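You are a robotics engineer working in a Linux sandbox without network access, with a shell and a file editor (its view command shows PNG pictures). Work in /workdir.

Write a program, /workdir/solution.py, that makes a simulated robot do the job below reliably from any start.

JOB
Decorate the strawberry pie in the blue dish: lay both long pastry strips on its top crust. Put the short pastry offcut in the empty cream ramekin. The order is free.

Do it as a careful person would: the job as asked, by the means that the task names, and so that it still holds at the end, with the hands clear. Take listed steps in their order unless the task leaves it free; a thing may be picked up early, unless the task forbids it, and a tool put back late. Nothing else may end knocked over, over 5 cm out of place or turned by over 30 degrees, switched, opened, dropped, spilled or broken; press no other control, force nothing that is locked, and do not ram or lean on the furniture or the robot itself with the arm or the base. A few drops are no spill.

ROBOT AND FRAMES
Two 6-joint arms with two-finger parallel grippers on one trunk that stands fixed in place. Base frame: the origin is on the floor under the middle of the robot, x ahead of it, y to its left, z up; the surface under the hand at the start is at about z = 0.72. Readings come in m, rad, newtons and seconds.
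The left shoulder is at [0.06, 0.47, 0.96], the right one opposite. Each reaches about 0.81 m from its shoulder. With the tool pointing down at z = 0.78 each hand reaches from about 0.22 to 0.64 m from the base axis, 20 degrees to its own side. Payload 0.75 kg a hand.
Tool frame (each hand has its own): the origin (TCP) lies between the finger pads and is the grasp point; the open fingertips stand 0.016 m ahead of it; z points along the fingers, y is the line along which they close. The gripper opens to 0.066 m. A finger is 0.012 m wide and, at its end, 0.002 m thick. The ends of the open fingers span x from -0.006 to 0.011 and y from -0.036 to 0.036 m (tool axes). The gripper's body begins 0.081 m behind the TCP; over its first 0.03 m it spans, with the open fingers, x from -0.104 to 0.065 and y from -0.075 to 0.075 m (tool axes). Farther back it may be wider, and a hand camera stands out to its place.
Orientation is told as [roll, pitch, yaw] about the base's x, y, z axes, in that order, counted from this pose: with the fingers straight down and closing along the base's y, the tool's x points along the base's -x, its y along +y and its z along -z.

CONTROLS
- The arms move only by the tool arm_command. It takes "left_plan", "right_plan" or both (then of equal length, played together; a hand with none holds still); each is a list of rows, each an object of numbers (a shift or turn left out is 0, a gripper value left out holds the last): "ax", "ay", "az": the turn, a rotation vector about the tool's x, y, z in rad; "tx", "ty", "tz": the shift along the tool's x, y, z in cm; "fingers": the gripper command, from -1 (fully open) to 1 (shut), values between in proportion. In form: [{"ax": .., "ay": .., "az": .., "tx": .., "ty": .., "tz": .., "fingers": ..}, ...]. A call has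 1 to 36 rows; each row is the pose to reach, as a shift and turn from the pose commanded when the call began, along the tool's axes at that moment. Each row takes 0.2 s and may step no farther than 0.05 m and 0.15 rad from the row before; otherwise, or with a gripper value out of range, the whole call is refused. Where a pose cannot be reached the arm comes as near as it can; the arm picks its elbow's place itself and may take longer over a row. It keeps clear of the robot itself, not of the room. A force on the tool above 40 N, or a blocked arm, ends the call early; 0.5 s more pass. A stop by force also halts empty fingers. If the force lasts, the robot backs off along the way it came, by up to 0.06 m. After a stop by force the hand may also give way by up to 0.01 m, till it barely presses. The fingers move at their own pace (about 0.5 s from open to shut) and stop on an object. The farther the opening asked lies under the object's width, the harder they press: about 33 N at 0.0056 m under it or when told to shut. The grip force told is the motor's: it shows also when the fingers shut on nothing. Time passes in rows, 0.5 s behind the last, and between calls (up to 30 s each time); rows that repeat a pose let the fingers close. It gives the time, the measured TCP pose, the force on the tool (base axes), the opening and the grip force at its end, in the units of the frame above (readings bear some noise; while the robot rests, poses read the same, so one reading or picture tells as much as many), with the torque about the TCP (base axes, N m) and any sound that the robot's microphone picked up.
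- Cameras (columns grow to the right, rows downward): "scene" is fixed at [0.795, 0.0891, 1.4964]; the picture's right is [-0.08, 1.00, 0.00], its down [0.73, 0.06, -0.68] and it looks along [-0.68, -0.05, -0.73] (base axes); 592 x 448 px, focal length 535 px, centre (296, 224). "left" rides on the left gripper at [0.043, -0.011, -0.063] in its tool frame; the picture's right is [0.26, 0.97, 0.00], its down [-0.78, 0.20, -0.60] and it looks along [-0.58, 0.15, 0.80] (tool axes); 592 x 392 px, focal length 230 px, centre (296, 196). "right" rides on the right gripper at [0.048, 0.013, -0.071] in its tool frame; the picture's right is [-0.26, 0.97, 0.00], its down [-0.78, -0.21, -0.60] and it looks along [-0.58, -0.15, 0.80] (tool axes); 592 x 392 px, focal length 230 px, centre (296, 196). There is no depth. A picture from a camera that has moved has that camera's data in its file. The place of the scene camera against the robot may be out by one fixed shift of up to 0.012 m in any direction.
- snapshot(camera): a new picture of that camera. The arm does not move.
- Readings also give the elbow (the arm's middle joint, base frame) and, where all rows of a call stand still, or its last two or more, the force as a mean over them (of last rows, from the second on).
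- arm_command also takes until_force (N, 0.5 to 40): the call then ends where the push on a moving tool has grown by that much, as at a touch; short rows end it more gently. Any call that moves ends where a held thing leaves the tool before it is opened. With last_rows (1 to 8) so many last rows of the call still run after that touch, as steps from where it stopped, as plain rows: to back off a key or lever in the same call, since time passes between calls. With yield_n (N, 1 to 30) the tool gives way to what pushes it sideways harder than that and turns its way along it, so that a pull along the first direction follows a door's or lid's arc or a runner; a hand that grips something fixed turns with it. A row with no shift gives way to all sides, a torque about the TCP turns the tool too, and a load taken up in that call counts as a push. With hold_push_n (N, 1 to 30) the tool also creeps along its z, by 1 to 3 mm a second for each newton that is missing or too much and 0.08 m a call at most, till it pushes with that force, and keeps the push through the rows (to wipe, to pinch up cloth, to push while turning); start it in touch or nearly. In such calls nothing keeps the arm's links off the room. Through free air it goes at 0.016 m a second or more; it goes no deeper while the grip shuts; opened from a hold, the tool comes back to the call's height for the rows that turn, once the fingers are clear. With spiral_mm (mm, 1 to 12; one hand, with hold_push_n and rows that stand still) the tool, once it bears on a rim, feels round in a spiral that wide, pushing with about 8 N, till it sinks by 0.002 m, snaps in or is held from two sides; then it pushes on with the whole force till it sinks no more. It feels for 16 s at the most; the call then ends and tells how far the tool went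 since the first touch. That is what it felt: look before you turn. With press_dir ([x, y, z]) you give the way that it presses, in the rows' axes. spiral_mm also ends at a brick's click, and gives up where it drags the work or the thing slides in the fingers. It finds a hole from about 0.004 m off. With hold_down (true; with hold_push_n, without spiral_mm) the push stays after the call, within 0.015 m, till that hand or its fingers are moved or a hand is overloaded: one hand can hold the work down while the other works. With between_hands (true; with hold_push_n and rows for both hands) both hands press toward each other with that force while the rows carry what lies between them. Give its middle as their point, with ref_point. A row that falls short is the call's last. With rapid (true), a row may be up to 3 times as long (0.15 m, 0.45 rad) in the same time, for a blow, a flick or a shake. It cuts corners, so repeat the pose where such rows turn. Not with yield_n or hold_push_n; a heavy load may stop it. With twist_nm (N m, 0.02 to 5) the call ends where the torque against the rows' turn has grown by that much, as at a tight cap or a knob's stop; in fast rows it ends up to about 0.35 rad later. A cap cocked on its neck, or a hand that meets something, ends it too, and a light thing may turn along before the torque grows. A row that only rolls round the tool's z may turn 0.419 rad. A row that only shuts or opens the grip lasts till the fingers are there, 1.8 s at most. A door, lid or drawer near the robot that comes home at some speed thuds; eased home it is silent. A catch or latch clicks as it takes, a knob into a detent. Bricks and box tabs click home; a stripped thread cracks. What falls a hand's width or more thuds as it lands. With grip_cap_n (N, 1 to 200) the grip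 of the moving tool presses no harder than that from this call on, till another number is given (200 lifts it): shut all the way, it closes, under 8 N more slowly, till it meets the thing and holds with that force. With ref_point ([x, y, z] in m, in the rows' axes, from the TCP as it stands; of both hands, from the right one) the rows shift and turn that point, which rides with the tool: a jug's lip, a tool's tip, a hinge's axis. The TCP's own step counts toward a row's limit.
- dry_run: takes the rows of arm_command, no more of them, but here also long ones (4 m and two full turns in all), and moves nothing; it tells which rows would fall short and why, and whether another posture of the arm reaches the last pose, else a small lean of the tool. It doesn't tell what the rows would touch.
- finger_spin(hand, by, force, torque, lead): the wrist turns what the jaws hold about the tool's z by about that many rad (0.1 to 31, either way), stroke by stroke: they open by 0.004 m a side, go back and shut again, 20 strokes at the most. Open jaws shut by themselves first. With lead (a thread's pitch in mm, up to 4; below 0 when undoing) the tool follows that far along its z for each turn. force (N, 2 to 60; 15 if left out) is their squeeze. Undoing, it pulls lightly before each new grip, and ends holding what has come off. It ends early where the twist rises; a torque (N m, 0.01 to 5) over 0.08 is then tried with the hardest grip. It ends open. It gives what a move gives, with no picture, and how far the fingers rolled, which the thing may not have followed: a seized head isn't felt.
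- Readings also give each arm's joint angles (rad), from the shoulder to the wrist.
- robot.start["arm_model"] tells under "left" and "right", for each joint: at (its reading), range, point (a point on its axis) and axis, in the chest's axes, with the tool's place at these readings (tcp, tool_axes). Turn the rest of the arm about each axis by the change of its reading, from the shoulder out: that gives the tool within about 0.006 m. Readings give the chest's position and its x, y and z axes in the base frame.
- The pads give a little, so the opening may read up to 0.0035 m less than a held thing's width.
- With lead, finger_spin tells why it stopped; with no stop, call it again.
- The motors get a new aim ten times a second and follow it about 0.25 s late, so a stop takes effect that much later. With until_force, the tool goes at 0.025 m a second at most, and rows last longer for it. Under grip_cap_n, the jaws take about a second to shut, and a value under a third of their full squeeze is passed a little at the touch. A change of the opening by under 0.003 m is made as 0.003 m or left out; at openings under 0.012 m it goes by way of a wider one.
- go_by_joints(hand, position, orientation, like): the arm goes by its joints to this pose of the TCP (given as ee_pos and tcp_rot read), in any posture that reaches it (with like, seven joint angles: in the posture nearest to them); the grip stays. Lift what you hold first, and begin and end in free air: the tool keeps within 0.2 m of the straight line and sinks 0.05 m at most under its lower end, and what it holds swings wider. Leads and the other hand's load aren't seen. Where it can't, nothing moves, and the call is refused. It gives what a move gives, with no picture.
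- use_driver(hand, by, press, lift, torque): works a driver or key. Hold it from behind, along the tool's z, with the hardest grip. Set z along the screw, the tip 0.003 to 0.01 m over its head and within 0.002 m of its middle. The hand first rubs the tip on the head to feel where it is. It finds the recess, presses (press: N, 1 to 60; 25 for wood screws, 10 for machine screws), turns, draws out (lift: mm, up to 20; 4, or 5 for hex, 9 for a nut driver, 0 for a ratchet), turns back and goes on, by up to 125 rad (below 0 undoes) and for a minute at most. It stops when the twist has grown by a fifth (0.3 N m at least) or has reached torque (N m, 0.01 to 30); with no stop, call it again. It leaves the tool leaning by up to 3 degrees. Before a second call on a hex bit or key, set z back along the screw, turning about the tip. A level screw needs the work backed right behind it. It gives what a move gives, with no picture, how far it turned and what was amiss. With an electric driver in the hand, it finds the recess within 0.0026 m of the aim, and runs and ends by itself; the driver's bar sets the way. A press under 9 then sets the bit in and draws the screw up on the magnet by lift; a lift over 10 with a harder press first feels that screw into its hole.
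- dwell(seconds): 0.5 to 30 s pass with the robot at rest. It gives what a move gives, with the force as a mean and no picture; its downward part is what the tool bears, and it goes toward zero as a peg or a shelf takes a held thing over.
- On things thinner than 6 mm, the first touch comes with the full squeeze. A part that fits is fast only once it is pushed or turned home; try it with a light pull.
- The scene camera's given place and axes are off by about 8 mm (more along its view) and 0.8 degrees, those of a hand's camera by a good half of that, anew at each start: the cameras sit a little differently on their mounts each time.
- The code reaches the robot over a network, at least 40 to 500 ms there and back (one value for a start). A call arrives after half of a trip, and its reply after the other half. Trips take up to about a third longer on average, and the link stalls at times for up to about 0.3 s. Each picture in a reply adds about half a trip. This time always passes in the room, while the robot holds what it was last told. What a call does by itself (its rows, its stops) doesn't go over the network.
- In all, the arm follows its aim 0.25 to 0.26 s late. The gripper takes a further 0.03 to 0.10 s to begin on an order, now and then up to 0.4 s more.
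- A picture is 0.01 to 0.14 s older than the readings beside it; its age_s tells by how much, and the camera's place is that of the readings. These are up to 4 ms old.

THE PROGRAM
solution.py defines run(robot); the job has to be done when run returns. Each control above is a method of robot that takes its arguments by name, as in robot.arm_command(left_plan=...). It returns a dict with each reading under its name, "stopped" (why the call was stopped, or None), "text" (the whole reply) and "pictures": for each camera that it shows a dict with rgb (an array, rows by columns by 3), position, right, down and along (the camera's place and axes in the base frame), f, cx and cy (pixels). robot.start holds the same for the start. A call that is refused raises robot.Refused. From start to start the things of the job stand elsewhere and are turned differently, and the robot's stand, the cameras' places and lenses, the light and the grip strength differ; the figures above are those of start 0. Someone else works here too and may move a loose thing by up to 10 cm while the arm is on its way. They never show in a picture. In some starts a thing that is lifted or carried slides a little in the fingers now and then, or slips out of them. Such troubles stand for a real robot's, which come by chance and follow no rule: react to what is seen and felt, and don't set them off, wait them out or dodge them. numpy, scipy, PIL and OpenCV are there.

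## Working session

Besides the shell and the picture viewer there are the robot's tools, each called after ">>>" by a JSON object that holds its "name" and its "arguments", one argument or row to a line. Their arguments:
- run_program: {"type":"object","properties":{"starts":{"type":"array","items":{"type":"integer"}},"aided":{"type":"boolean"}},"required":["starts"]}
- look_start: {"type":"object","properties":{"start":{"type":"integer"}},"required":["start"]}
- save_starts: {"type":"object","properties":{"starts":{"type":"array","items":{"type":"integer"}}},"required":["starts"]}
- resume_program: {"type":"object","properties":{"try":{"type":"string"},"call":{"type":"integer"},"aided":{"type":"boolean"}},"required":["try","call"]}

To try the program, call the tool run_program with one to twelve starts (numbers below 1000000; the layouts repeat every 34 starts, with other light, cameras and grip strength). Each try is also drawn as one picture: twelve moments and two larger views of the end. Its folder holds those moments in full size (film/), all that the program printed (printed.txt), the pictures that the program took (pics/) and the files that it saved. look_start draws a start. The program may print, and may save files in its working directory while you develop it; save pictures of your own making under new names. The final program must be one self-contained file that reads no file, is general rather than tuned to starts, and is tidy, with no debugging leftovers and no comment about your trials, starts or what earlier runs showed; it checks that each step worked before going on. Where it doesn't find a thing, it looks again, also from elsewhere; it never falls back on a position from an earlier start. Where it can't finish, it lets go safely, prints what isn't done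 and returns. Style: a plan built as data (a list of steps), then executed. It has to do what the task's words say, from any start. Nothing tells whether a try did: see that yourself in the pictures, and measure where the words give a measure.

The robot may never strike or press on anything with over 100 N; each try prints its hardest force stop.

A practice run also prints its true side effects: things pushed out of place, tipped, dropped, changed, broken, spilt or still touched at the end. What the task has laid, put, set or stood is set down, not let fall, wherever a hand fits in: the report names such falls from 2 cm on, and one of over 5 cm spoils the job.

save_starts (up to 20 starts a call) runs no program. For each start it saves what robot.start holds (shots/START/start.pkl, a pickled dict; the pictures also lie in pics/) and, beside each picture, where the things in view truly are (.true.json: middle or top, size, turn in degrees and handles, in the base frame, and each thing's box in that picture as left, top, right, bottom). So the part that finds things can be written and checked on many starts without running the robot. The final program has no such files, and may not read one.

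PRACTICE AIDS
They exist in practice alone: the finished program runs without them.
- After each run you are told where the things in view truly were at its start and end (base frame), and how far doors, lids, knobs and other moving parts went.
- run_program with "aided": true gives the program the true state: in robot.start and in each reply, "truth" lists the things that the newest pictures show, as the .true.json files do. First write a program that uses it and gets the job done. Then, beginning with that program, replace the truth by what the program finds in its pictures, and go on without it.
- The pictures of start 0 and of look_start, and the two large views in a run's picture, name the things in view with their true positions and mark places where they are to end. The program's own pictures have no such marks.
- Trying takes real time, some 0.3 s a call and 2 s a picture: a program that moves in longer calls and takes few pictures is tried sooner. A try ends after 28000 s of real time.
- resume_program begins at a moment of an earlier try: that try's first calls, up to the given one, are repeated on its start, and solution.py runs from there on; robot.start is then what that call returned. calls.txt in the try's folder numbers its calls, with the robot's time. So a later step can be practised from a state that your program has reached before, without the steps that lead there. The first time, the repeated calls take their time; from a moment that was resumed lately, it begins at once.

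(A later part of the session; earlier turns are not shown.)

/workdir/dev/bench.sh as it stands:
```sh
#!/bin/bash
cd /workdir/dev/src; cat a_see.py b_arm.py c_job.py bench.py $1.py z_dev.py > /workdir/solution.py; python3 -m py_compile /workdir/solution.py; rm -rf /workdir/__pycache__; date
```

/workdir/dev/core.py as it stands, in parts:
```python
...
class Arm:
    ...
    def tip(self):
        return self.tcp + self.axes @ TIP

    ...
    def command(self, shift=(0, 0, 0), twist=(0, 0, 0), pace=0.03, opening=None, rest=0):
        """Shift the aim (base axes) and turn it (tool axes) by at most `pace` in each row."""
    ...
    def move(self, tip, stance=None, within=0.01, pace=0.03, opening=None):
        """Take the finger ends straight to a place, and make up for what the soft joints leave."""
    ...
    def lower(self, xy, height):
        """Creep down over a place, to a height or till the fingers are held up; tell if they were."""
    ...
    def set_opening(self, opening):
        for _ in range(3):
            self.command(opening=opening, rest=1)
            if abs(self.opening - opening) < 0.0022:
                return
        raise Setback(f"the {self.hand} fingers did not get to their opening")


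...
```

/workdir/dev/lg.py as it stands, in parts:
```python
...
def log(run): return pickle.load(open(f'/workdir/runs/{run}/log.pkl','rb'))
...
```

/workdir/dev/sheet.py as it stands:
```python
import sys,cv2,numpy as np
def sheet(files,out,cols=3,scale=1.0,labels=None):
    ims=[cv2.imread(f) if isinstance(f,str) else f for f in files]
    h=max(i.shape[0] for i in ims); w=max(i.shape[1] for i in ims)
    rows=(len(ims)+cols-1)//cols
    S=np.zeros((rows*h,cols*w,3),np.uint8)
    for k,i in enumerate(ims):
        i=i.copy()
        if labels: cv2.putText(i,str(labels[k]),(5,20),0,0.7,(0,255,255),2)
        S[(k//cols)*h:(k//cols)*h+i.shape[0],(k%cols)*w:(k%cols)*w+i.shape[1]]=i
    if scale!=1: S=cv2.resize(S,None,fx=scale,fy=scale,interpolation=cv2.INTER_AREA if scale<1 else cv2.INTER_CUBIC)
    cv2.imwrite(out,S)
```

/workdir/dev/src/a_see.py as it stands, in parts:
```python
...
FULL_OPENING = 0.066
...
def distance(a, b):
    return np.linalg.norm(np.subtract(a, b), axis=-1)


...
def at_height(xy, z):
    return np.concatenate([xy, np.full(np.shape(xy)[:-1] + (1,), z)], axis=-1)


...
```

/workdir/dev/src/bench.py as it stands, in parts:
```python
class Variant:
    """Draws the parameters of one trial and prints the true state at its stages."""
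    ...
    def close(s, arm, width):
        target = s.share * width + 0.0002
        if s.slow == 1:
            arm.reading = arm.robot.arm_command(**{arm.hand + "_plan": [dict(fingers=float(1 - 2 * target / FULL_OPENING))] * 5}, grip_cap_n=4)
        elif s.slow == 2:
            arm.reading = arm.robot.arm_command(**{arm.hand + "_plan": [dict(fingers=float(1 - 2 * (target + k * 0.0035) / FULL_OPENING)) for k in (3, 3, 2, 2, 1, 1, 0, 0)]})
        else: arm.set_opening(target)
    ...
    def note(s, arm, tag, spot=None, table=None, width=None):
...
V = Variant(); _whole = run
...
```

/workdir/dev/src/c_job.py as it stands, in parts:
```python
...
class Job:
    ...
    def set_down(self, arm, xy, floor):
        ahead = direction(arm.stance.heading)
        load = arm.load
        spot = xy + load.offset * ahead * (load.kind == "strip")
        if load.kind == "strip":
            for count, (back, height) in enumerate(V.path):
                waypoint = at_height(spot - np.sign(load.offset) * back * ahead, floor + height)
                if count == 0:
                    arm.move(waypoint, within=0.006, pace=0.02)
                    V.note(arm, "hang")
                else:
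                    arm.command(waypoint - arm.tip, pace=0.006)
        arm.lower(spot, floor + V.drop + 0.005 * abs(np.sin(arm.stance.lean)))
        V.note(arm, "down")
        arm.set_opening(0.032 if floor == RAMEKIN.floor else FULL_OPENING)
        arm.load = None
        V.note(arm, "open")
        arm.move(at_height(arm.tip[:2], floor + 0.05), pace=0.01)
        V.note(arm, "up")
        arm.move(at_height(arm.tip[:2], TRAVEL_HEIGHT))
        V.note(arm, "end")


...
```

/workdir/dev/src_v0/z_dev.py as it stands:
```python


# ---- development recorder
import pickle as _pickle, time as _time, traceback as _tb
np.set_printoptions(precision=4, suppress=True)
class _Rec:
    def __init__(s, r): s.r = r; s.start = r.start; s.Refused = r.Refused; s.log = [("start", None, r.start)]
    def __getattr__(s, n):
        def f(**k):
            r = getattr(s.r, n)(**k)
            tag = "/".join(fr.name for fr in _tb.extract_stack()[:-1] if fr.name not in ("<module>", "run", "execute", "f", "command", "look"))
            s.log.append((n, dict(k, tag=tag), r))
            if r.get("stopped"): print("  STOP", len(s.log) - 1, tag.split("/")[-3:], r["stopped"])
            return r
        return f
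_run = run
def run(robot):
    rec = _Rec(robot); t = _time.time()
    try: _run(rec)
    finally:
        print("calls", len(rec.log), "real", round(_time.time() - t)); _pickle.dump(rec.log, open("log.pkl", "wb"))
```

View /workdir/dev/view/a.png

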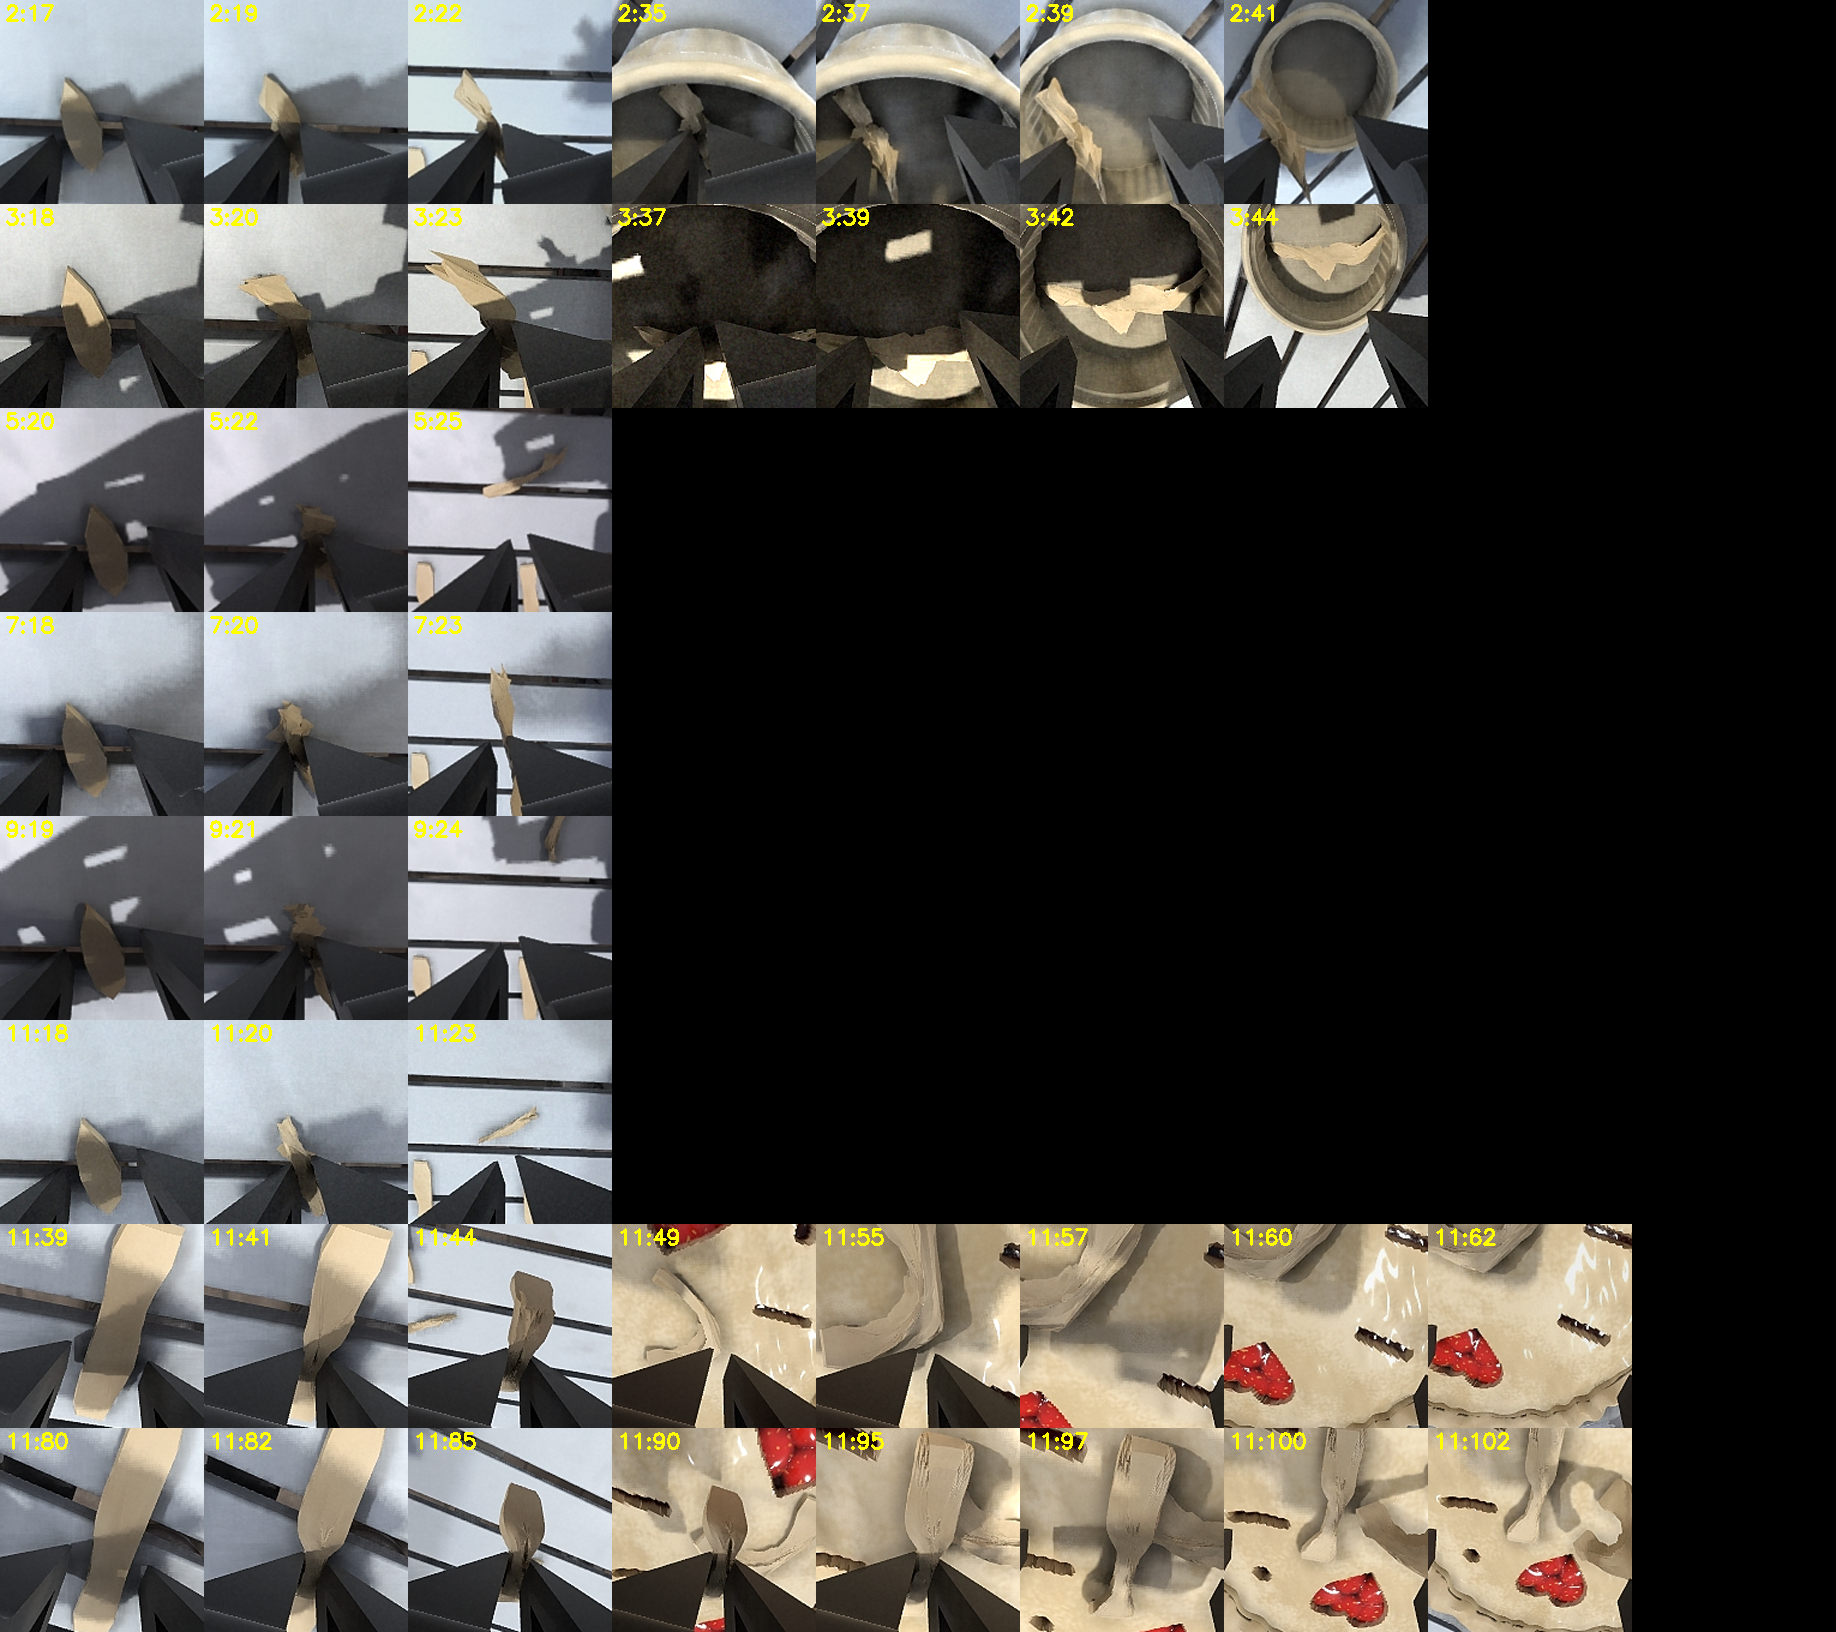

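```bash
cd /workdir && python3 dev/lg.py 013_start11 calls 40 50 | cut -c1-140; sed -i 's/grip_cap_n=4/grip_cap_n=7/' dev/src/bench.py; cat > dev/src/v7.py <<'E'

SEED = 7; KINDS = ("offcut",); Variant.on_table = True; Variant.quiet = ("at",)
def draw(V, kind, gap):
    V.slow = int(V.rng.choice([1, 2])); V.share = 0.38; V.name = "slow%d" % V.slow
    return gap
def _t(s, arm, spot, table):
    arm.command(rest=6); s.note(arm, "hang"); arm.lower(spot, table + 0.006); s.note(arm, "down"); arm.set_opening(0.032)
    arm.move(at_height(arm.tip[:2], table + 0.035), pace=0.01); s.note(arm, "end")
Variant.table_trial = _t
E
dev/bench.sh v7
```

```text
40 close/set_opening l 2 [0. 0. 0.] t 39.5 [0.4472, 0.024, 0.736] F [-6.4, 7.6, 1.9] 0.0061 
41 snap
42 _run_code/pick_up l 6 [ -6.8  -0.4 -59.6] t 41.3 [0.4422, 0.0279, 0.7756] F [7.4, -8.1, -7.6] 0.0061 
43 rise/move l 5 [   2.9   -4.2 -111.3] t 43.0 [0.4407, 0.0403, 0.8873] F [10.0, -11.9, -4.6] 0.0061 
44 snap
45 lay_in_goal/move l 12 [272.8 -96.2 -31.2] t 46.1 [0.3684, 0.3176, 0.892] F [14.1, -7.5, -0.9] 0.0061 
46 lay_in_goal/move l 1 [ 4.7 -0.6  4.6] t 46.9 [0.3676, 0.3245, 0.892] F [-1.0, 2.0, -1.5] 0.0061 
47 snap
48 set_down/move l 4 [24.7 37.3 51. ] t 48.4 [0.3935, 0.3572, 0.8457] F [-7.5, 2.5, 4.2] 0.0061 
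49 snap
50 lay_in_goal/set_down l 8 [-29.5   2.1  33.1] t 50.7 [0.404, 0.3342, 0.811] F [-12.7, 6.2, 4.2] 0.0061 
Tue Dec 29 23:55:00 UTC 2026
```

>>> {"name": "run_program", "arguments": {
  "starts": [2,3,5,7,9,11,12,14,15,16],
  "aided": true
}}

```text
start 2: the program ran to its end; ended at 45 s after 33 calls; force stops 0; side effects: none; picture: runs/014_start2/film.png
truly, at the start (base frame, m): pastry offcut middle [0.379, -0.07, 0.722]; ramekin middle [0.354, -0.291, 0.743], turned -179.0 degrees; pastry strip middle [0.349, 0.028, 0.722]; strawberry pie middle [0.372, 0.337, 0.753]; pastry strip middle [0.449, 0.035, 0.722]; pie dish middle [0.372, 0.334, 0.751], turned 0.0 degrees; baking sheet middle [0.39, 0.33, 0.729], turned 0.0 degrees
truly, at the end (base frame, m): pastry offcut middle [0.381, -0.069, 0.723]; ramekin middle [0.354, -0.291, 0.743], turned -179.0 degrees; pastry strip middle [0.349, 0.028, 0.722]; strawberry pie middle [0.372, 0.337, 0.753]; pastry strip middle [0.449, 0.035, 0.722]; pie dish middle [0.372, 0.334, 0.751], turned 0.0 degrees; baking sheet middle [0.39, 0.33, 0.729], turned 0.0 degrees; glass measuring jug middle [0.8, -0.05, 0.779], turned -90.0 degrees
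## o r slow1 l3 W14.8 | shut y1.2 w6.1 | hang z43 t48 L38 | down10 z8 t13 L38 | end z3 t7 L40 d-6
calls 34 real 76

start 3: the program ran to its end; ended at 46 s after 34 calls; force stops 0; side effects: none; picture: runs/014_start3/film.png
truly, at the start (base frame, m): pastry offcut middle [0.379, -0.07, 0.722]; ramekin middle [0.28, -0.134, 0.743], turned 69.0 degrees; pastry strip middle [0.349, 0.028, 0.722]; strawberry pie middle [0.372, 0.337, 0.753]; pastry strip middle [0.449, 0.035, 0.722]; pie dish middle [0.372, 0.334, 0.751], turned 0.0 degrees; baking sheet middle [0.39, 0.33, 0.729], turned 0.0 degrees
truly, at the end (base frame, m): pastry offcut middle [0.389, -0.046, 0.724]; ramekin middle [0.28, -0.134, 0.743], turned 69.0 degrees; pastry strip middle [0.349, 0.028, 0.722]; strawberry pie middle [0.372, 0.337, 0.753]; pastry strip middle [0.449, 0.035, 0.722]; pie dish middle [0.372, 0.334, 0.751], turned 0.0 degrees; baking sheet middle [0.39, 0.33, 0.729], turned 0.0 degrees; glass measuring jug middle [0.8, -0.05, 0.779], turned -90.0 degrees
## o r slow2 l0 W14.1 | shut y2.4 w5.8 | hang z43 t48 L37 | down8 z9 t14 L37 | end z4 t8 L37 d-19
calls 35 real 85

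start 5: the program ran to its end; ended at 38 s after 35 calls; force stops 0; side effects: offcut is still touched; picture: runs/014_start5/film.png
truly, at the start (base frame, m): pastry offcut middle [0.379, -0.02, 0.722]; ramekin middle [0.329, -0.122, 0.743], turned -89.0 degrees; pastry strip middle [0.349, 0.078, 0.722]; strawberry pie middle [0.372, 0.387, 0.753]; pastry strip middle [0.449, 0.085, 0.722]; pie dish middle [0.372, 0.384, 0.751], turned 0.0 degrees; baking sheet middle [0.39, 0.38, 0.729], turned 0.0 degrees
truly, at the end (base frame, m): pastry offcut middle [0.39, -0.019, 0.754]; ramekin middle [0.329, -0.122, 0.743], turned -89.0 degrees; pastry strip middle [0.349, 0.078, 0.722]; strawberry pie middle [0.372, 0.387, 0.753]; pastry strip middle [0.449, 0.085, 0.722]; pie dish middle [0.372, 0.384, 0.751], turned 0.0 degrees; baking sheet middle [0.39, 0.38, 0.729], turned 0.0 degrees; glass measuring jug middle [0.8, 0.0, 0.779], turned -90.0 degrees
## o r slow1 l0 W13.6 | shut y1.0 w4.5 | hang z40 t46 L37 | down2 z6 t14 L37 | end z34 t43 L33 d-14
calls 36 real 87

start 7: the program ran to its end; ended at 35 s after 36 calls; force stops 0; side effects: none; picture: runs/014_start7/film.png
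truly, at the start (base frame, m): pastry offcut middle [0.379, -0.07, 0.722]; ramekin middle [0.258, -0.24, 0.743], turned 50.0 degrees; pastry strip middle [0.349, 0.028, 0.722]; strawberry pie middle [0.372, 0.337, 0.753]; pastry strip middle [0.449, 0.035, 0.722]; pie dish middle [0.372, 0.334, 0.751], turned 0.0 degrees; baking sheet middle [0.39, 0.33, 0.729], turned 0.0 degrees
truly, at the end (base frame, m): pastry offcut middle [0.381, -0.075, 0.723]; ramekin middle [0.258, -0.24, 0.743], turned 50.0 degrees; pastry strip middle [0.349, 0.028, 0.722]; strawberry pie middle [0.372, 0.337, 0.753]; pastry strip middle [0.449, 0.035, 0.722]; pie dish middle [0.372, 0.334, 0.751], turned 0.0 degrees; baking sheet middle [0.39, 0.33, 0.729], turned 0.0 degrees; glass measuring jug middle [0.8, -0.05, 0.779], turned -90.0 degrees
## o r slow2 l3 W14.9 | shut y1.3 w5.0 | hang z45 t51 L41 | down5 z6 t12 L41 | end z3 t8 L43 d-3
calls 37 real 85

start 9: the program ran to its end; ended at 34 s after 34 calls; force stops 0; side effects: none; picture: runs/014_start9/film.png
truly, at the start (base frame, m): pastry offcut middle [0.379, -0.07, 0.722]; ramekin middle [0.275, -0.206, 0.743], turned -97.0 degrees; pastry strip middle [0.349, 0.028, 0.722]; strawberry pie middle [0.372, 0.337, 0.753]; pastry strip middle [0.449, 0.035, 0.722]; pie dish middle [0.372, 0.334, 0.751], turned 0.0 degrees; baking sheet middle [0.39, 0.33, 0.729], turned 0.0 degrees
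truly, at the end (base frame, m): pastry offcut middle [0.377, -0.07, 0.723]; ramekin middle [0.275, -0.206, 0.743], turned -97.0 degrees; pastry strip middle [0.349, 0.028, 0.722]; strawberry pie middle [0.372, 0.337, 0.753]; pastry strip middle [0.449, 0.035, 0.722]; pie dish middle [0.372, 0.334, 0.751], turned 0.0 degrees; baking sheet middle [0.39, 0.33, 0.729], turned 0.0 degrees
## o r slow2 l3 W14.3 | shut y0.9 w5.3 | hang z44 t49 L37 | down4 z7 t12 L37 | end z3 t8 L37 d1
calls 35 real 60

start 11: the program ran to its end; ended at 33 s after 35 calls; force stops 0; side effects: none; picture: runs/014_start11/film.png
truly, at the start (base frame, m): pastry offcut middle [0.379, -0.07, 0.722]; ramekin middle [0.256, -0.147, 0.743], turned -174.0 degrees; pastry strip middle [0.349, 0.028, 0.722]; strawberry pie middle [0.372, 0.337, 0.753]; pastry strip middle [0.449, 0.035, 0.722]; pie dish middle [0.372, 0.334, 0.751], turned 0.0 degrees; baking sheet middle [0.39, 0.33, 0.729], turned 0.0 degrees
truly, at the end (base frame, m): pastry offcut middle [0.379, -0.077, 0.723]; ramekin middle [0.256, -0.147, 0.743], turned -174.0 degrees; pastry strip middle [0.349, 0.028, 0.722]; strawberry pie middle [0.372, 0.337, 0.753]; pastry strip middle [0.449, 0.035, 0.722]; pie dish middle [0.372, 0.334, 0.751], turned 0.0 degrees; baking sheet middle [0.39, 0.33, 0.729], turned 0.0 degrees; glass measuring jug middle [0.8, -0.05, 0.779], turned -90.0 degrees
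  STOP 18 ['_run_code', 'pick_up', 'close'] stopped in row 2 (right hand): the held thing left the tool; the commanded pose is now the measured one
## o r slow1 l3 W14.2 | shut y2.6 w4.3 | hang z47 t54 L36 | down4 z4 t12 L37 | end z3 t11 L33 d1
calls 36 real 71

start 12: the program ran to its end; ended at 40 s after 37 calls; force stops 0; side effects: offcut is still touched; picture: runs/014_start12/film.png
truly, at the start (base frame, m): pastry offcut middle [0.379, -0.07, 0.722]; ramekin middle [0.381, -0.213, 0.743], turned 15.0 degrees; pastry strip middle [0.349, 0.028, 0.722]; strawberry pie middle [0.372, 0.337, 0.753]; pastry strip middle [0.449, 0.035, 0.722]; pie dish middle [0.372, 0.334, 0.751], turned 0.0 degrees; baking sheet middle [0.39, 0.33, 0.729], turned 0.0 degrees
truly, at the end (base frame, m): pastry offcut middle [0.39, -0.07, 0.755]; ramekin middle [0.381, -0.213, 0.743], turned 15.0 degrees; pastry strip middle [0.349, 0.028, 0.722]; strawberry pie middle [0.372, 0.337, 0.753]; pastry strip middle [0.449, 0.035, 0.722]; pie dish middle [0.372, 0.334, 0.751], turned 0.0 degrees; baking sheet middle [0.39, 0.33, 0.729], turned 0.0 degrees; glass measuring jug middle [0.8, -0.05, 0.779], turned -90.0 degrees
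## o r slow2 l0 W14.5 | shut y0.3 w4.7 | hang z38 t43 L39 | down3 z4 t9 L42 | end z35 t40 L45 d-12
calls 38 real 137

start 14: the program ran to its end; ended at 35 s after 37 calls; force stops 0; side effects: none; picture: runs/014_start14/film.png
truly, at the start (base frame, m): pastry offcut middle [0.379, -0.07, 0.722]; ramekin middle [0.341, -0.19, 0.743], turned 71.0 degrees; pastry strip middle [0.349, 0.028, 0.722]; strawberry pie middle [0.372, 0.337, 0.753]; pastry strip middle [0.449, 0.035, 0.722]; pie dish middle [0.372, 0.334, 0.751], turned 0.0 degrees; baking sheet middle [0.39, 0.33, 0.729], turned 0.0 degrees
truly, at the end (base frame, m): pastry offcut middle [0.382, -0.074, 0.724]; ramekin middle [0.341, -0.19, 0.743], turned 71.0 degrees; pastry strip middle [0.349, 0.028, 0.722]; strawberry pie middle [0.372, 0.337, 0.753]; pastry strip middle [0.449, 0.035, 0.722]; pie dish middle [0.372, 0.334, 0.751], turned 0.0 degrees; baking sheet middle [0.39, 0.33, 0.729], turned 0.0 degrees; glass measuring jug middle [0.8, -0.05, 0.779], turned -90.0 degrees
## o r slow2 l0 W14.4 | shut y1.0 w4.2 | hang z40 t47 L43 | down5 z7 t14 L47 | end z4 t10 L50 d-0
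calls 38 real 65

start 15: the program ran to its end; ended at 50 s after 37 calls; force stops 0; side effects: none; picture: runs/014_start15/film.png
truly, at the start (base frame, m): pastry offcut middle [0.379, -0.07, 0.722]; ramekin middle [0.351, -0.195, 0.743], turned 145.0 degrees; pastry strip middle [0.349, 0.028, 0.722]; strawberry pie middle [0.372, 0.337, 0.753]; pastry strip middle [0.449, 0.035, 0.722]; pie dish middle [0.372, 0.334, 0.751], turned 0.0 degrees; baking sheet middle [0.39, 0.33, 0.729], turned 0.0 degrees
truly, at the end (base frame, m): pastry offcut middle [0.355, -0.077, 0.725]; ramekin middle [0.351, -0.195, 0.743], turned 145.0 degrees; pastry strip middle [0.349, 0.028, 0.722]; strawberry pie middle [0.372, 0.337, 0.753]; pastry strip middle [0.449, 0.035, 0.722]; pie dish middle [0.372, 0.334, 0.751], turned 0.0 degrees; baking sheet middle [0.39, 0.33, 0.729], turned 0.0 degrees; glass measuring jug middle [0.8, -0.05, 0.779], turned -90.0 degrees
## o r slow2 l0 W14.4 | shut y-2.0 w4.5 | hang z40 t45 L39 | down2 z4 t10 L43 | end z5 t10 L45 d20
calls 38 real 92

start 16: the program ran to its end; ended at 43 s after 33 calls; force stops 0; side effects: offcut is still touched; picture: runs/014_start16/film.png
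truly, at the start (base frame, m): pastry offcut middle [0.379, -0.02, 0.722]; ramekin middle [0.237, -0.075, 0.743], turned 63.0 degrees; pastry strip middle [0.349, 0.078, 0.722]; strawberry pie middle [0.372, 0.387, 0.753]; pastry strip middle [0.449, 0.085, 0.722]; pie dish middle [0.372, 0.384, 0.751], turned 0.0 degrees; baking sheet middle [0.39, 0.38, 0.729], turned 0.0 degrees
truly, at the end (base frame, m): pastry offcut middle [0.367, -0.019, 0.758]; ramekin middle [0.237, -0.075, 0.743], turned 63.0 degrees; pastry strip middle [0.349, 0.078, 0.722]; strawberry pie middle [0.372, 0.387, 0.753]; pastry strip middle [0.449, 0.085, 0.722]; baking sheet middle [0.39, 0.38, 0.729], turned 0.0 degrees; pie dish middle [0.372, 0.384, 0.751], turned 0.0 degrees; glass measuring jug middle [0.8, 0.0, 0.779], turned -90.0 degrees; dough ball middle [0.555, -0.618, 0.753]; pastry board middle [0.55, -0.62, 0.728], turned -88.0 degrees
## o l slow2 l9 W13.9 | shut y-2.4 w4.7 | hang z43 t49 L35 | down4 z5 t11 L34 | end z38 t42 L38 d-10
calls 34 real 123
```

```bash
cd /workdir && python3 - <<'E'
import sys,glob; sys.path.insert(0,'dev')
from lg import *
for run in sorted(glob.glob('runs/014*')+glob.glob('runs/012*')):
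    run=run[5:]; G=log(run); out=[]; ask={}
    for i,(n,k,r) in enumerate(G):
        if n!='arm_command': continue
        h='left' if 'left_plan' in k else 'right'; f=k[h+'_plan'][-1].get('fingers')
        if f is not None:
            a=(1-f)*33; w=r[h+'_gripper_width']*1000
            if a<60 and (a!=ask.get(h)): 
                nxt=[q[2][h+'_gripper_width']*1000 for q in G[i+1:i+4] if q[0]=='arm_command' and q[1].get(h+'_plan',[{'fingers':1}])[-1].get('fingers') in (None,f)][:1]
                out.append('%s%.1f:%+.1f%s'%(h[0],a,w-a,''.join('/%+.1f'%(x-a) for x in nxt)))
            ask[h]=a
    print(run,' '.join(out))
E
```

```text
012_start0 r26.0:+0.0/+0.0 r5.5:+0.6/+0.6 r22.0:+0.1/+0.1 l26.0:+0.0/+0.0 l6.3:-0.4/-0.4 l10.4:+0.3/+0.3 l26.0:+0.0/+0.0
012_start1 r26.0:+0.1/+0.1 r5.6:-0.0/-0.0 r22.0:-0.2/-0.2 l26.0:+0.1/+0.1 l6.5:-0.2/-0.6 l10.4:-0.2/-0.2 l26.0:+0.1/+0.1 l7.7:+0.2/+0.2 l22.0:-0.2/-0.2
012_start11 r26.0:+0.1/+0.1 r5.5:-1.2/-0.9 r22.0:-0.5/-0.5 l26.0:+0.1/+0.1 l6.2:-0.1/-0.4 l22.0:+0.0/+0.0 l26.0:-0.2/-0.2 l7.4:+0.1/+0.1 l22.0:-0.5/-0.5
012_start2 r26.0:-0.2/-0.2 r5.5:-0.4/-0.1 r22.0:-0.6/-0.6 l26.0:-0.2/-0.2 l6.3:-0.2/-0.5 l22.0:-0.2/-0.2 l26.0:-0.5/-0.5 l7.6:-1.1/-1.1 l11.0:-0.5/-0.5
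012_start3 r26.0:-0.1/-0.1 r5.5:-0.5/-0.1 r10.3:+0.1/+0.1 l26.0:-0.1/-0.1 l6.3:-0.2/-0.2 l10.6:+0.6/+0.6 l26.0:-0.1/-0.1 l7.4:+0.5/+0.5 l12.4:+0.6/+0.6
012_start5 r26.0:-0.1/-0.1 r5.2:+0.7/-1.1 r8.8:-0.3/-0.3 l26.0:-0.1/-0.1 l6.4:-1.5/-0.3 l10.6:+0.6/+0.6 l26.0:-0.1/-0.1 l7.7:+0.2/+0.2 l12.4:-0.3/-0.3
012_start7 r26.0:+0.0/+0.0 r5.7:+0.0/-0.2 r22.0:+0.5/+0.5 l26.0:+0.0/+0.0 l6.6:+0.4/+0.4 l11.5:-0.5/-0.5 l26.0:+0.0/+0.0 l7.9:+0.9/+0.1 l22.0:+0.0/+0.0
012_start9 r26.0:+0.0/+0.0 r5.3:-0.3/-0.3 r22.0:+0.1/+0.1 l26.0:+0.0/+0.0 l6.7:-0.8/-0.8 l10.4:+0.5/+0.5 l26.0:-0.2/-0.2 l7.8:+0.3/+0.3 l12.6:+0.6/+0.6
014_start11 r26.0:+0.1/+0.1 r5.6:-1.3/+0.5 r32.0:+0.2/+0.2
014_start12 r26.0:+0.1/+0.1 r5.7:-1.0/-1.0 r32.0:+0.0/+0.0
014_start14 r26.0:+0.0/+0.0 r5.7:-1.5/-1.0 r32.0:-0.3/-0.3
014_start15 r26.0:-0.1/-0.1 r5.7:-1.2/-0.6 r32.0:+0.0/+0.0
014_start16 l26.0:+0.0/+0.0 l5.5:-0.8/-0.7 l32.0:-0.2/-0.2
014_start2 r26.0:-0.2/-0.2 r5.8:+0.3/+0.3 r32.0:+0.0/+0.0
014_start3 r26.0:-0.1/-0.1 r5.6:+0.2/+0.2 r32.0:-0.3/-0.3
014_start5 r26.0:-0.1/-0.1 r5.4:-0.9/-0.5 r32.0:-0.1/-0.1
014_start7 r26.0:+0.0/+0.0 r5.8:-0.8/-0.5 r32.0:+0.3/+0.3
014_start9 r26.0:+0.0/+0.0 r5.6:-0.3/-0.3 r32.0:+0.2/+0.2
```

```bash
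cd /workdir && python3 - <<'E'
p='dev/src/c_job.py'; s=open(p).read()
s=s.replace('''        V.note(arm, "down")
''','''        V.note(arm, "down")
        if hasattr(V, "free"): return V.free(arm, spot, floor)
''')
open(p,'w').write(s)
E
cat > dev/src/v8.py <<'E'

SEED = 8; KINDS = ("offcut",); Variant.quiet = ("at",)
def draw(V, kind, gap):
    V.slow = 2; V.share = 0.35; V.name = "-"; V.drop = 0.006
    return gap
def _free(s, arm, spot, floor):
    def stuck():
        arm.move(at_height(spot, floor + 0.05), within=0.008, pace=0.015); r = arm.robot.snapshot(camera=arm.hand)
        t = [t for t in r["truth"] if t["name"] == "pastry offcut"]
        return bool(t) and t[0]["top_z"] > arm.tip[2] - 0.01, "(%.0f)" % (distance(np.array(t[0]["corners"]), np.roll(t[0]["corners"], 1, 0)).max() * 1000) if t else ""
    def down(h): arm.move(at_height(spot, floor + 0.02), within=0.005, pace=0.01, opening=0.012); arm.lower(spot, floor + h)
    def rows(R, **k): arm.reading = arm.robot.arm_command(**{arm.hand + "_plan": R}, **k)
    F = lambda w: float(1 - 2 * w / FULL_OPENING)
    arm.set_opening(0.0105); st, L = stuck(); out = ["start" + L]
    for m in s.rng.permutation(["flutter", "press", "slide", "twist", "shake", "wait"]).tolist():
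        if not st: break
        if m == "flutter": down(0.005); rows([dict(fingers=F(w)) for w in [0.032, 0.032, 0.011, 0.011] * 3 + [0.032]])
        if m == "press": down(-0.008); arm.set_opening(0.032)
        if m == "slide": down(0.005); rows([dict(tx=x) for x in (1, 2, 2, 1, 0, -1, -2, -2, -1, 0)]); arm.set_opening(0.032)
        if m == "twist": down(0.005); arm.set_opening(0.028); rows([dict(az=a) for a in (0.4, 0.8, 0.8, 0.4, 0, -0.4, -0.8, -0.8, -0.4, 0)])
        if m == "shake": arm.move(at_height(spot, floor + 0.04), within=0.005, opening=0.02); rows([dict(tz=z) for z in (-3, -3, 2, 2, -3, -3, 2, 2, -3, -3, 2, 2, 0)], rapid=True)
        if m == "wait": arm.command(rest=30)
        st, L = stuck(); out.append(m + L + ("-" if st else "+"))
    print("##", s.out[1], " ".join(out)); arm.load = None
Variant.free = _free
E
dev/bench.sh v8
```

```text
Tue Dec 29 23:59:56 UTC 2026
```

>>> {"name": "run_program", "arguments": {
  "starts": [0,1,2,3,5,7,9,11,12,14,15,19],
  "aided": true
}}

```text
start 0: the program ran to its end; ended at 67 s after 51 calls; force stops 0; side effects: none; picture: runs/015_start0/film.png
truly, at the start (base frame, m): pastry offcut middle [0.379, -0.07, 0.722]; ramekin middle [0.255, -0.263, 0.743], turned -52.0 degrees; pastry strip middle [0.349, 0.028, 0.722]; strawberry pie middle [0.372, 0.337, 0.753]; pastry strip middle [0.449, 0.035, 0.722]; pie dish middle [0.372, 0.334, 0.751], turned 0.0 degrees; baking sheet middle [0.39, 0.33, 0.729], turned 0.0 degrees
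truly, at the end (base frame, m): pastry offcut middle [0.239, -0.269, 0.73]; ramekin middle [0.258, -0.265, 0.743], turned -49.0 degrees; pastry strip middle [0.349, 0.028, 0.722]; strawberry pie middle [0.372, 0.337, 0.753]; pastry strip middle [0.449, 0.035, 0.722]; pie dish middle [0.372, 0.334, 0.751], turned 0.0 degrees; baking sheet middle [0.39, 0.33, 0.729], turned 0.0 degrees
## o r - l3 W14.4 | shut y1.4 w5.5 | down13 z12 t20 L41 SETBACK the right fingers did not get to their opening
calls 52 real 183

start 1: the program ran to its end; ended at 49 s after 38 calls; force stops 0; side effects: none; picture: runs/015_start1/film.png
truly, at the start (base frame, m): pastry offcut middle [0.379, -0.07, 0.722]; ramekin middle [0.327, -0.271, 0.743], turned -156.0 degrees; pastry strip middle [0.349, 0.028, 0.722]; strawberry pie middle [0.372, 0.337, 0.753]; pastry strip middle [0.449, 0.035, 0.722]; pie dish middle [0.372, 0.334, 0.751], turned 0.0 degrees; baking sheet middle [0.39, 0.33, 0.729], turned 0.0 degrees
truly, at the end (base frame, m): pastry offcut middle [0.317, -0.27, 0.732]; ramekin middle [0.327, -0.271, 0.743], turned -156.0 degrees; pastry strip middle [0.349, 0.028, 0.722]; strawberry pie middle [0.372, 0.337, 0.753]; pastry strip middle [0.449, 0.035, 0.722]; pie dish middle [0.372, 0.334, 0.751], turned 0.0 degrees; baking sheet middle [0.39, 0.33, 0.729], turned 0.0 degrees
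## shut y1.4 w4.3 start(38)
calls 39 real 124

start 2: the program ran to its end; ended at 32 s after 22 calls; force stops 0; side effects: none; picture: runs/015_start2/film.png
truly, at the start (base frame, m): pastry offcut middle [0.379, -0.07, 0.722]; ramekin middle [0.354, -0.291, 0.743], turned -179.0 degrees; pastry strip middle [0.349, 0.028, 0.722]; strawberry pie middle [0.372, 0.337, 0.753]; pastry strip middle [0.449, 0.035, 0.722]; pie dish middle [0.372, 0.334, 0.751], turned 0.0 degrees; baking sheet middle [0.39, 0.33, 0.729], turned 0.0 degrees
truly, at the end (base frame, m): pastry offcut middle [0.358, -0.063, 0.723]; ramekin middle [0.354, -0.291, 0.743], turned -179.0 degrees; pastry strip middle [0.349, 0.028, 0.722]; strawberry pie middle [0.372, 0.337, 0.753]; pastry strip middle [0.449, 0.035, 0.722]; pie dish middle [0.372, 0.334, 0.751], turned 0.0 degrees; baking sheet middle [0.39, 0.33, 0.729], turned 0.0 degrees; glass measuring jug middle [0.8, -0.05, 0.779], turned -90.0 degrees
## o r - l3 W15.0 | shut y0.8 w5.8 SETBACK the offcut did not come up
calls 23 real 48

start 3: the program ran to its end; ended at 58 s after 48 calls; force stops 0; side effects: none; picture: runs/015_start3/film.png
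truly, at the start (base frame, m): pastry offcut middle [0.379, -0.07, 0.722]; ramekin middle [0.28, -0.134, 0.743], turned 69.0 degrees; pastry strip middle [0.349, 0.028, 0.722]; strawberry pie middle [0.372, 0.337, 0.753]; pastry strip middle [0.449, 0.035, 0.722]; pie dish middle [0.372, 0.334, 0.751], turned 0.0 degrees; baking sheet middle [0.39, 0.33, 0.729], turned 0.0 degrees
truly, at the end (base frame, m): pastry offcut middle [0.269, -0.12, 0.73]; ramekin middle [0.28, -0.134, 0.743], turned 69.0 degrees; pastry strip middle [0.349, 0.028, 0.722]; strawberry pie middle [0.372, 0.337, 0.753]; pastry strip middle [0.449, 0.035, 0.722]; pie dish middle [0.372, 0.334, 0.751], turned 0.0 degrees; baking sheet middle [0.39, 0.33, 0.729], turned 0.0 degrees
  STOP 20 ['_run_code', 'pick_up', 'close'] stopped in row 6 (right hand): the held thing left the tool; the commanded pose is now the measured one
## shut y2.9 w8.3 start(38) shake(36)+
calls 49 real 103

start 5: the program ran to its end; ended at 42 s after 41 calls; force stops 0; side effects: none; picture: runs/015_start5/film.png
truly, at the start (base frame, m): pastry offcut middle [0.379, -0.02, 0.722]; ramekin middle [0.329, -0.122, 0.743], turned -89.0 degrees; pastry strip middle [0.349, 0.078, 0.722]; strawberry pie middle [0.372, 0.387, 0.753]; pastry strip middle [0.449, 0.085, 0.722]; pie dish middle [0.372, 0.384, 0.751], turned 0.0 degrees; baking sheet middle [0.39, 0.38, 0.729], turned 0.0 degrees
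truly, at the end (base frame, m): pastry offcut middle [0.313, -0.127, 0.731]; ramekin middle [0.329, -0.122, 0.743], turned -89.0 degrees; pastry strip middle [0.349, 0.078, 0.722]; strawberry pie middle [0.372, 0.387, 0.753]; pastry strip middle [0.449, 0.085, 0.722]; pie dish middle [0.372, 0.384, 0.751], turned 0.0 degrees; baking sheet middle [0.39, 0.38, 0.729], turned 0.0 degrees
## shut y0.2 w4.7 start(43)
calls 42 real 77

start 7: the program ran to its end; ended at 42 s after 44 calls; force stops 0; side effects: none; picture: runs/015_start7/film.png
truly, at the start (base frame, m): pastry offcut middle [0.379, -0.07, 0.722]; ramekin middle [0.258, -0.24, 0.743], turned 50.0 degrees; pastry strip middle [0.349, 0.028, 0.722]; strawberry pie middle [0.372, 0.337, 0.753]; pastry strip middle [0.449, 0.035, 0.722]; pie dish middle [0.372, 0.334, 0.751], turned 0.0 degrees; baking sheet middle [0.39, 0.33, 0.729], turned 0.0 degrees
truly, at the end (base frame, m): pastry offcut middle [0.274, -0.314, 0.732]; ramekin middle [0.274, -0.311, 0.743], turned 51.0 degrees; pastry strip middle [0.349, 0.028, 0.722]; strawberry pie middle [0.372, 0.337, 0.753]; pastry strip middle [0.449, 0.035, 0.722]; pie dish middle [0.372, 0.334, 0.751], turned 0.0 degrees; baking sheet middle [0.39, 0.33, 0.729], turned 0.0 degrees
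## shut y2.0 w5.0 start(44)
calls 45 real 120

start 9: the program ran to its end; ended at 23 s after 21 calls; force stops 0; side effects: none; picture: runs/015_start9/film.png
truly, at the start (base frame, m): pastry offcut middle [0.379, -0.07, 0.722]; ramekin middle [0.275, -0.206, 0.743], turned -97.0 degrees; pastry strip middle [0.349, 0.028, 0.722]; strawberry pie middle [0.372, 0.337, 0.753]; pastry strip middle [0.449, 0.035, 0.722]; pie dish middle [0.372, 0.334, 0.751], turned 0.0 degrees; baking sheet middle [0.39, 0.33, 0.729], turned 0.0 degrees
truly, at the end (base frame, m): pastry offcut middle [0.371, -0.073, 0.723]; ramekin middle [0.275, -0.206, 0.743], turned -97.0 degrees; pastry strip middle [0.349, 0.028, 0.722]; strawberry pie middle [0.372, 0.337, 0.753]; pastry strip middle [0.449, 0.035, 0.722]; pie dish middle [0.372, 0.334, 0.751], turned 0.0 degrees; baking sheet middle [0.39, 0.33, 0.729], turned 0.0 degrees
## o r - l3 W14.3 | shut y0.3 w5.3 SETBACK the offcut did not come up
calls 22 real 36

start 11: the program ran to its end; ended at 37 s after 39 calls; force stops 0; side effects: none; picture: runs/015_start11/film.png
truly, at the start (base frame, m): pastry offcut middle [0.379, -0.07, 0.722]; ramekin middle [0.256, -0.147, 0.743], turned -174.0 degrees; pastry strip middle [0.349, 0.028, 0.722]; strawberry pie middle [0.372, 0.337, 0.753]; pastry strip middle [0.449, 0.035, 0.722]; pie dish middle [0.372, 0.334, 0.751], turned 0.0 degrees; baking sheet middle [0.39, 0.33, 0.729], turned 0.0 degrees
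truly, at the end (base frame, m): pastry offcut middle [0.243, -0.16, 0.731]; ramekin middle [0.256, -0.147, 0.743], turned -174.0 degrees; pastry strip middle [0.349, 0.028, 0.722]; strawberry pie middle [0.372, 0.337, 0.753]; pastry strip middle [0.449, 0.035, 0.722]; pie dish middle [0.372, 0.334, 0.751], turned 0.0 degrees; baking sheet middle [0.39, 0.33, 0.729], turned 0.0 degrees
## shut y2.4 w4.6 start(41)
calls 40 real 92

start 12: the program ran to its end; ended at 96 s after 77 calls; force stops 0; side effects: none; picture: runs/015_start12/film.png
truly, at the start (base frame, m): pastry offcut middle [0.379, -0.07, 0.722]; ramekin middle [0.381, -0.213, 0.743], turned 15.0 degrees; pastry strip middle [0.349, 0.028, 0.722]; strawberry pie middle [0.372, 0.337, 0.753]; pastry strip middle [0.449, 0.035, 0.722]; pie dish middle [0.372, 0.334, 0.751], turned 0.0 degrees; baking sheet middle [0.39, 0.33, 0.729], turned 0.0 degrees
truly, at the end (base frame, m): pastry offcut middle [0.365, -0.229, 0.731]; ramekin middle [0.374, -0.22, 0.743], turned 15.0 degrees; pastry strip middle [0.349, 0.028, 0.722]; strawberry pie middle [0.372, 0.337, 0.753]; pastry strip middle [0.449, 0.035, 0.722]; pie dish middle [0.372, 0.334, 0.751], turned 0.0 degrees; baking sheet middle [0.39, 0.33, 0.729], turned 0.0 degrees; glass measuring jug middle [0.807, -0.247, 0.779], turned -58.0 degrees
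## shut y1.0 w5.5 start(39) wait(41)- flutter(38)- twist(35)- shake(33)- slide(42)+
calls 78 real 257

start 14: the program ran to its end; ended at 37 s after 41 calls; force stops 0; side effects: none; picture: runs/015_start14/film.png
truly, at the start (base frame, m): pastry offcut middle [0.379, -0.07, 0.722]; ramekin middle [0.341, -0.19, 0.743], turned 71.0 degrees; pastry strip middle [0.349, 0.028, 0.722]; strawberry pie middle [0.372, 0.337, 0.753]; pastry strip middle [0.449, 0.035, 0.722]; pie dish middle [0.372, 0.334, 0.751], turned 0.0 degrees; baking sheet middle [0.39, 0.33, 0.729], turned 0.0 degrees
truly, at the end (base frame, m): pastry offcut middle [0.348, -0.2, 0.731]; ramekin middle [0.341, -0.19, 0.743], turned 71.0 degrees; pastry strip middle [0.349, 0.028, 0.722]; strawberry pie middle [0.372, 0.337, 0.753]; pastry strip middle [0.449, 0.035, 0.722]; pie dish middle [0.372, 0.334, 0.751], turned 0.0 degrees; baking sheet middle [0.39, 0.33, 0.729], turned 0.0 degrees
## shut y-0.8 w4.4 start(42)
calls 42 real 71

start 15: the program ran to its end; ended at 82 s after 59 calls; force stops 0; side effects: none; picture: runs/015_start15/film.png
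truly, at the start (base frame, m): pastry offcut middle [0.379, -0.07, 0.722]; ramekin middle [0.351, -0.195, 0.743], turned 145.0 degrees; pastry strip middle [0.349, 0.028, 0.722]; strawberry pie middle [0.372, 0.337, 0.753]; pastry strip middle [0.449, 0.035, 0.722]; pie dish middle [0.372, 0.334, 0.751], turned 0.0 degrees; baking sheet middle [0.39, 0.33, 0.729], turned 0.0 degrees
truly, at the end (base frame, m): pastry offcut middle [0.35, -0.181, 0.731]; ramekin middle [0.351, -0.191, 0.743], turned 145.0 degrees; pastry strip middle [0.349, 0.028, 0.722]; strawberry pie middle [0.372, 0.337, 0.753]; pastry strip middle [0.449, 0.035, 0.722]; pie dish middle [0.372, 0.334, 0.751], turned 0.0 degrees; baking sheet middle [0.39, 0.33, 0.729], turned 0.0 degrees
## shut y0.8 w5.1 start(46) shake(46)- press(68)- wait(67)+
calls 60 real 210

start 19: the program ran to its end; ended at 26 s after 22 calls; force stops 0; side effects: none; picture: runs/015_start19/film.png
truly, at the start (base frame, m): pastry offcut middle [0.379, -0.07, 0.722]; ramekin middle [0.268, -0.244, 0.743], turned 15.0 degrees; pastry strip middle [0.349, 0.028, 0.722]; strawberry pie middle [0.372, 0.337, 0.753]; pastry strip middle [0.449, 0.035, 0.722]; pie dish middle [0.372, 0.334, 0.751], turned 0.0 degrees; baking sheet middle [0.39, 0.33, 0.729], turned 0.0 degrees
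truly, at the end (base frame, m): pastry offcut middle [0.363, -0.075, 0.723]; ramekin middle [0.268, -0.244, 0.743], turned 15.0 degrees; pastry strip middle [0.349, 0.028, 0.722]; strawberry pie middle [0.372, 0.337, 0.753]; pastry strip middle [0.449, 0.035, 0.722]; pie dish middle [0.372, 0.334, 0.751], turned 0.0 degrees; baking sheet middle [0.39, 0.33, 0.729], turned 0.0 degrees; glass measuring jug middle [0.8, -0.05, 0.779], turned -90.0 degrees
## o r - l3 W15.0 | shut y2.5 w6.1 SETBACK the offcut did not come up
calls 23 real 38
```

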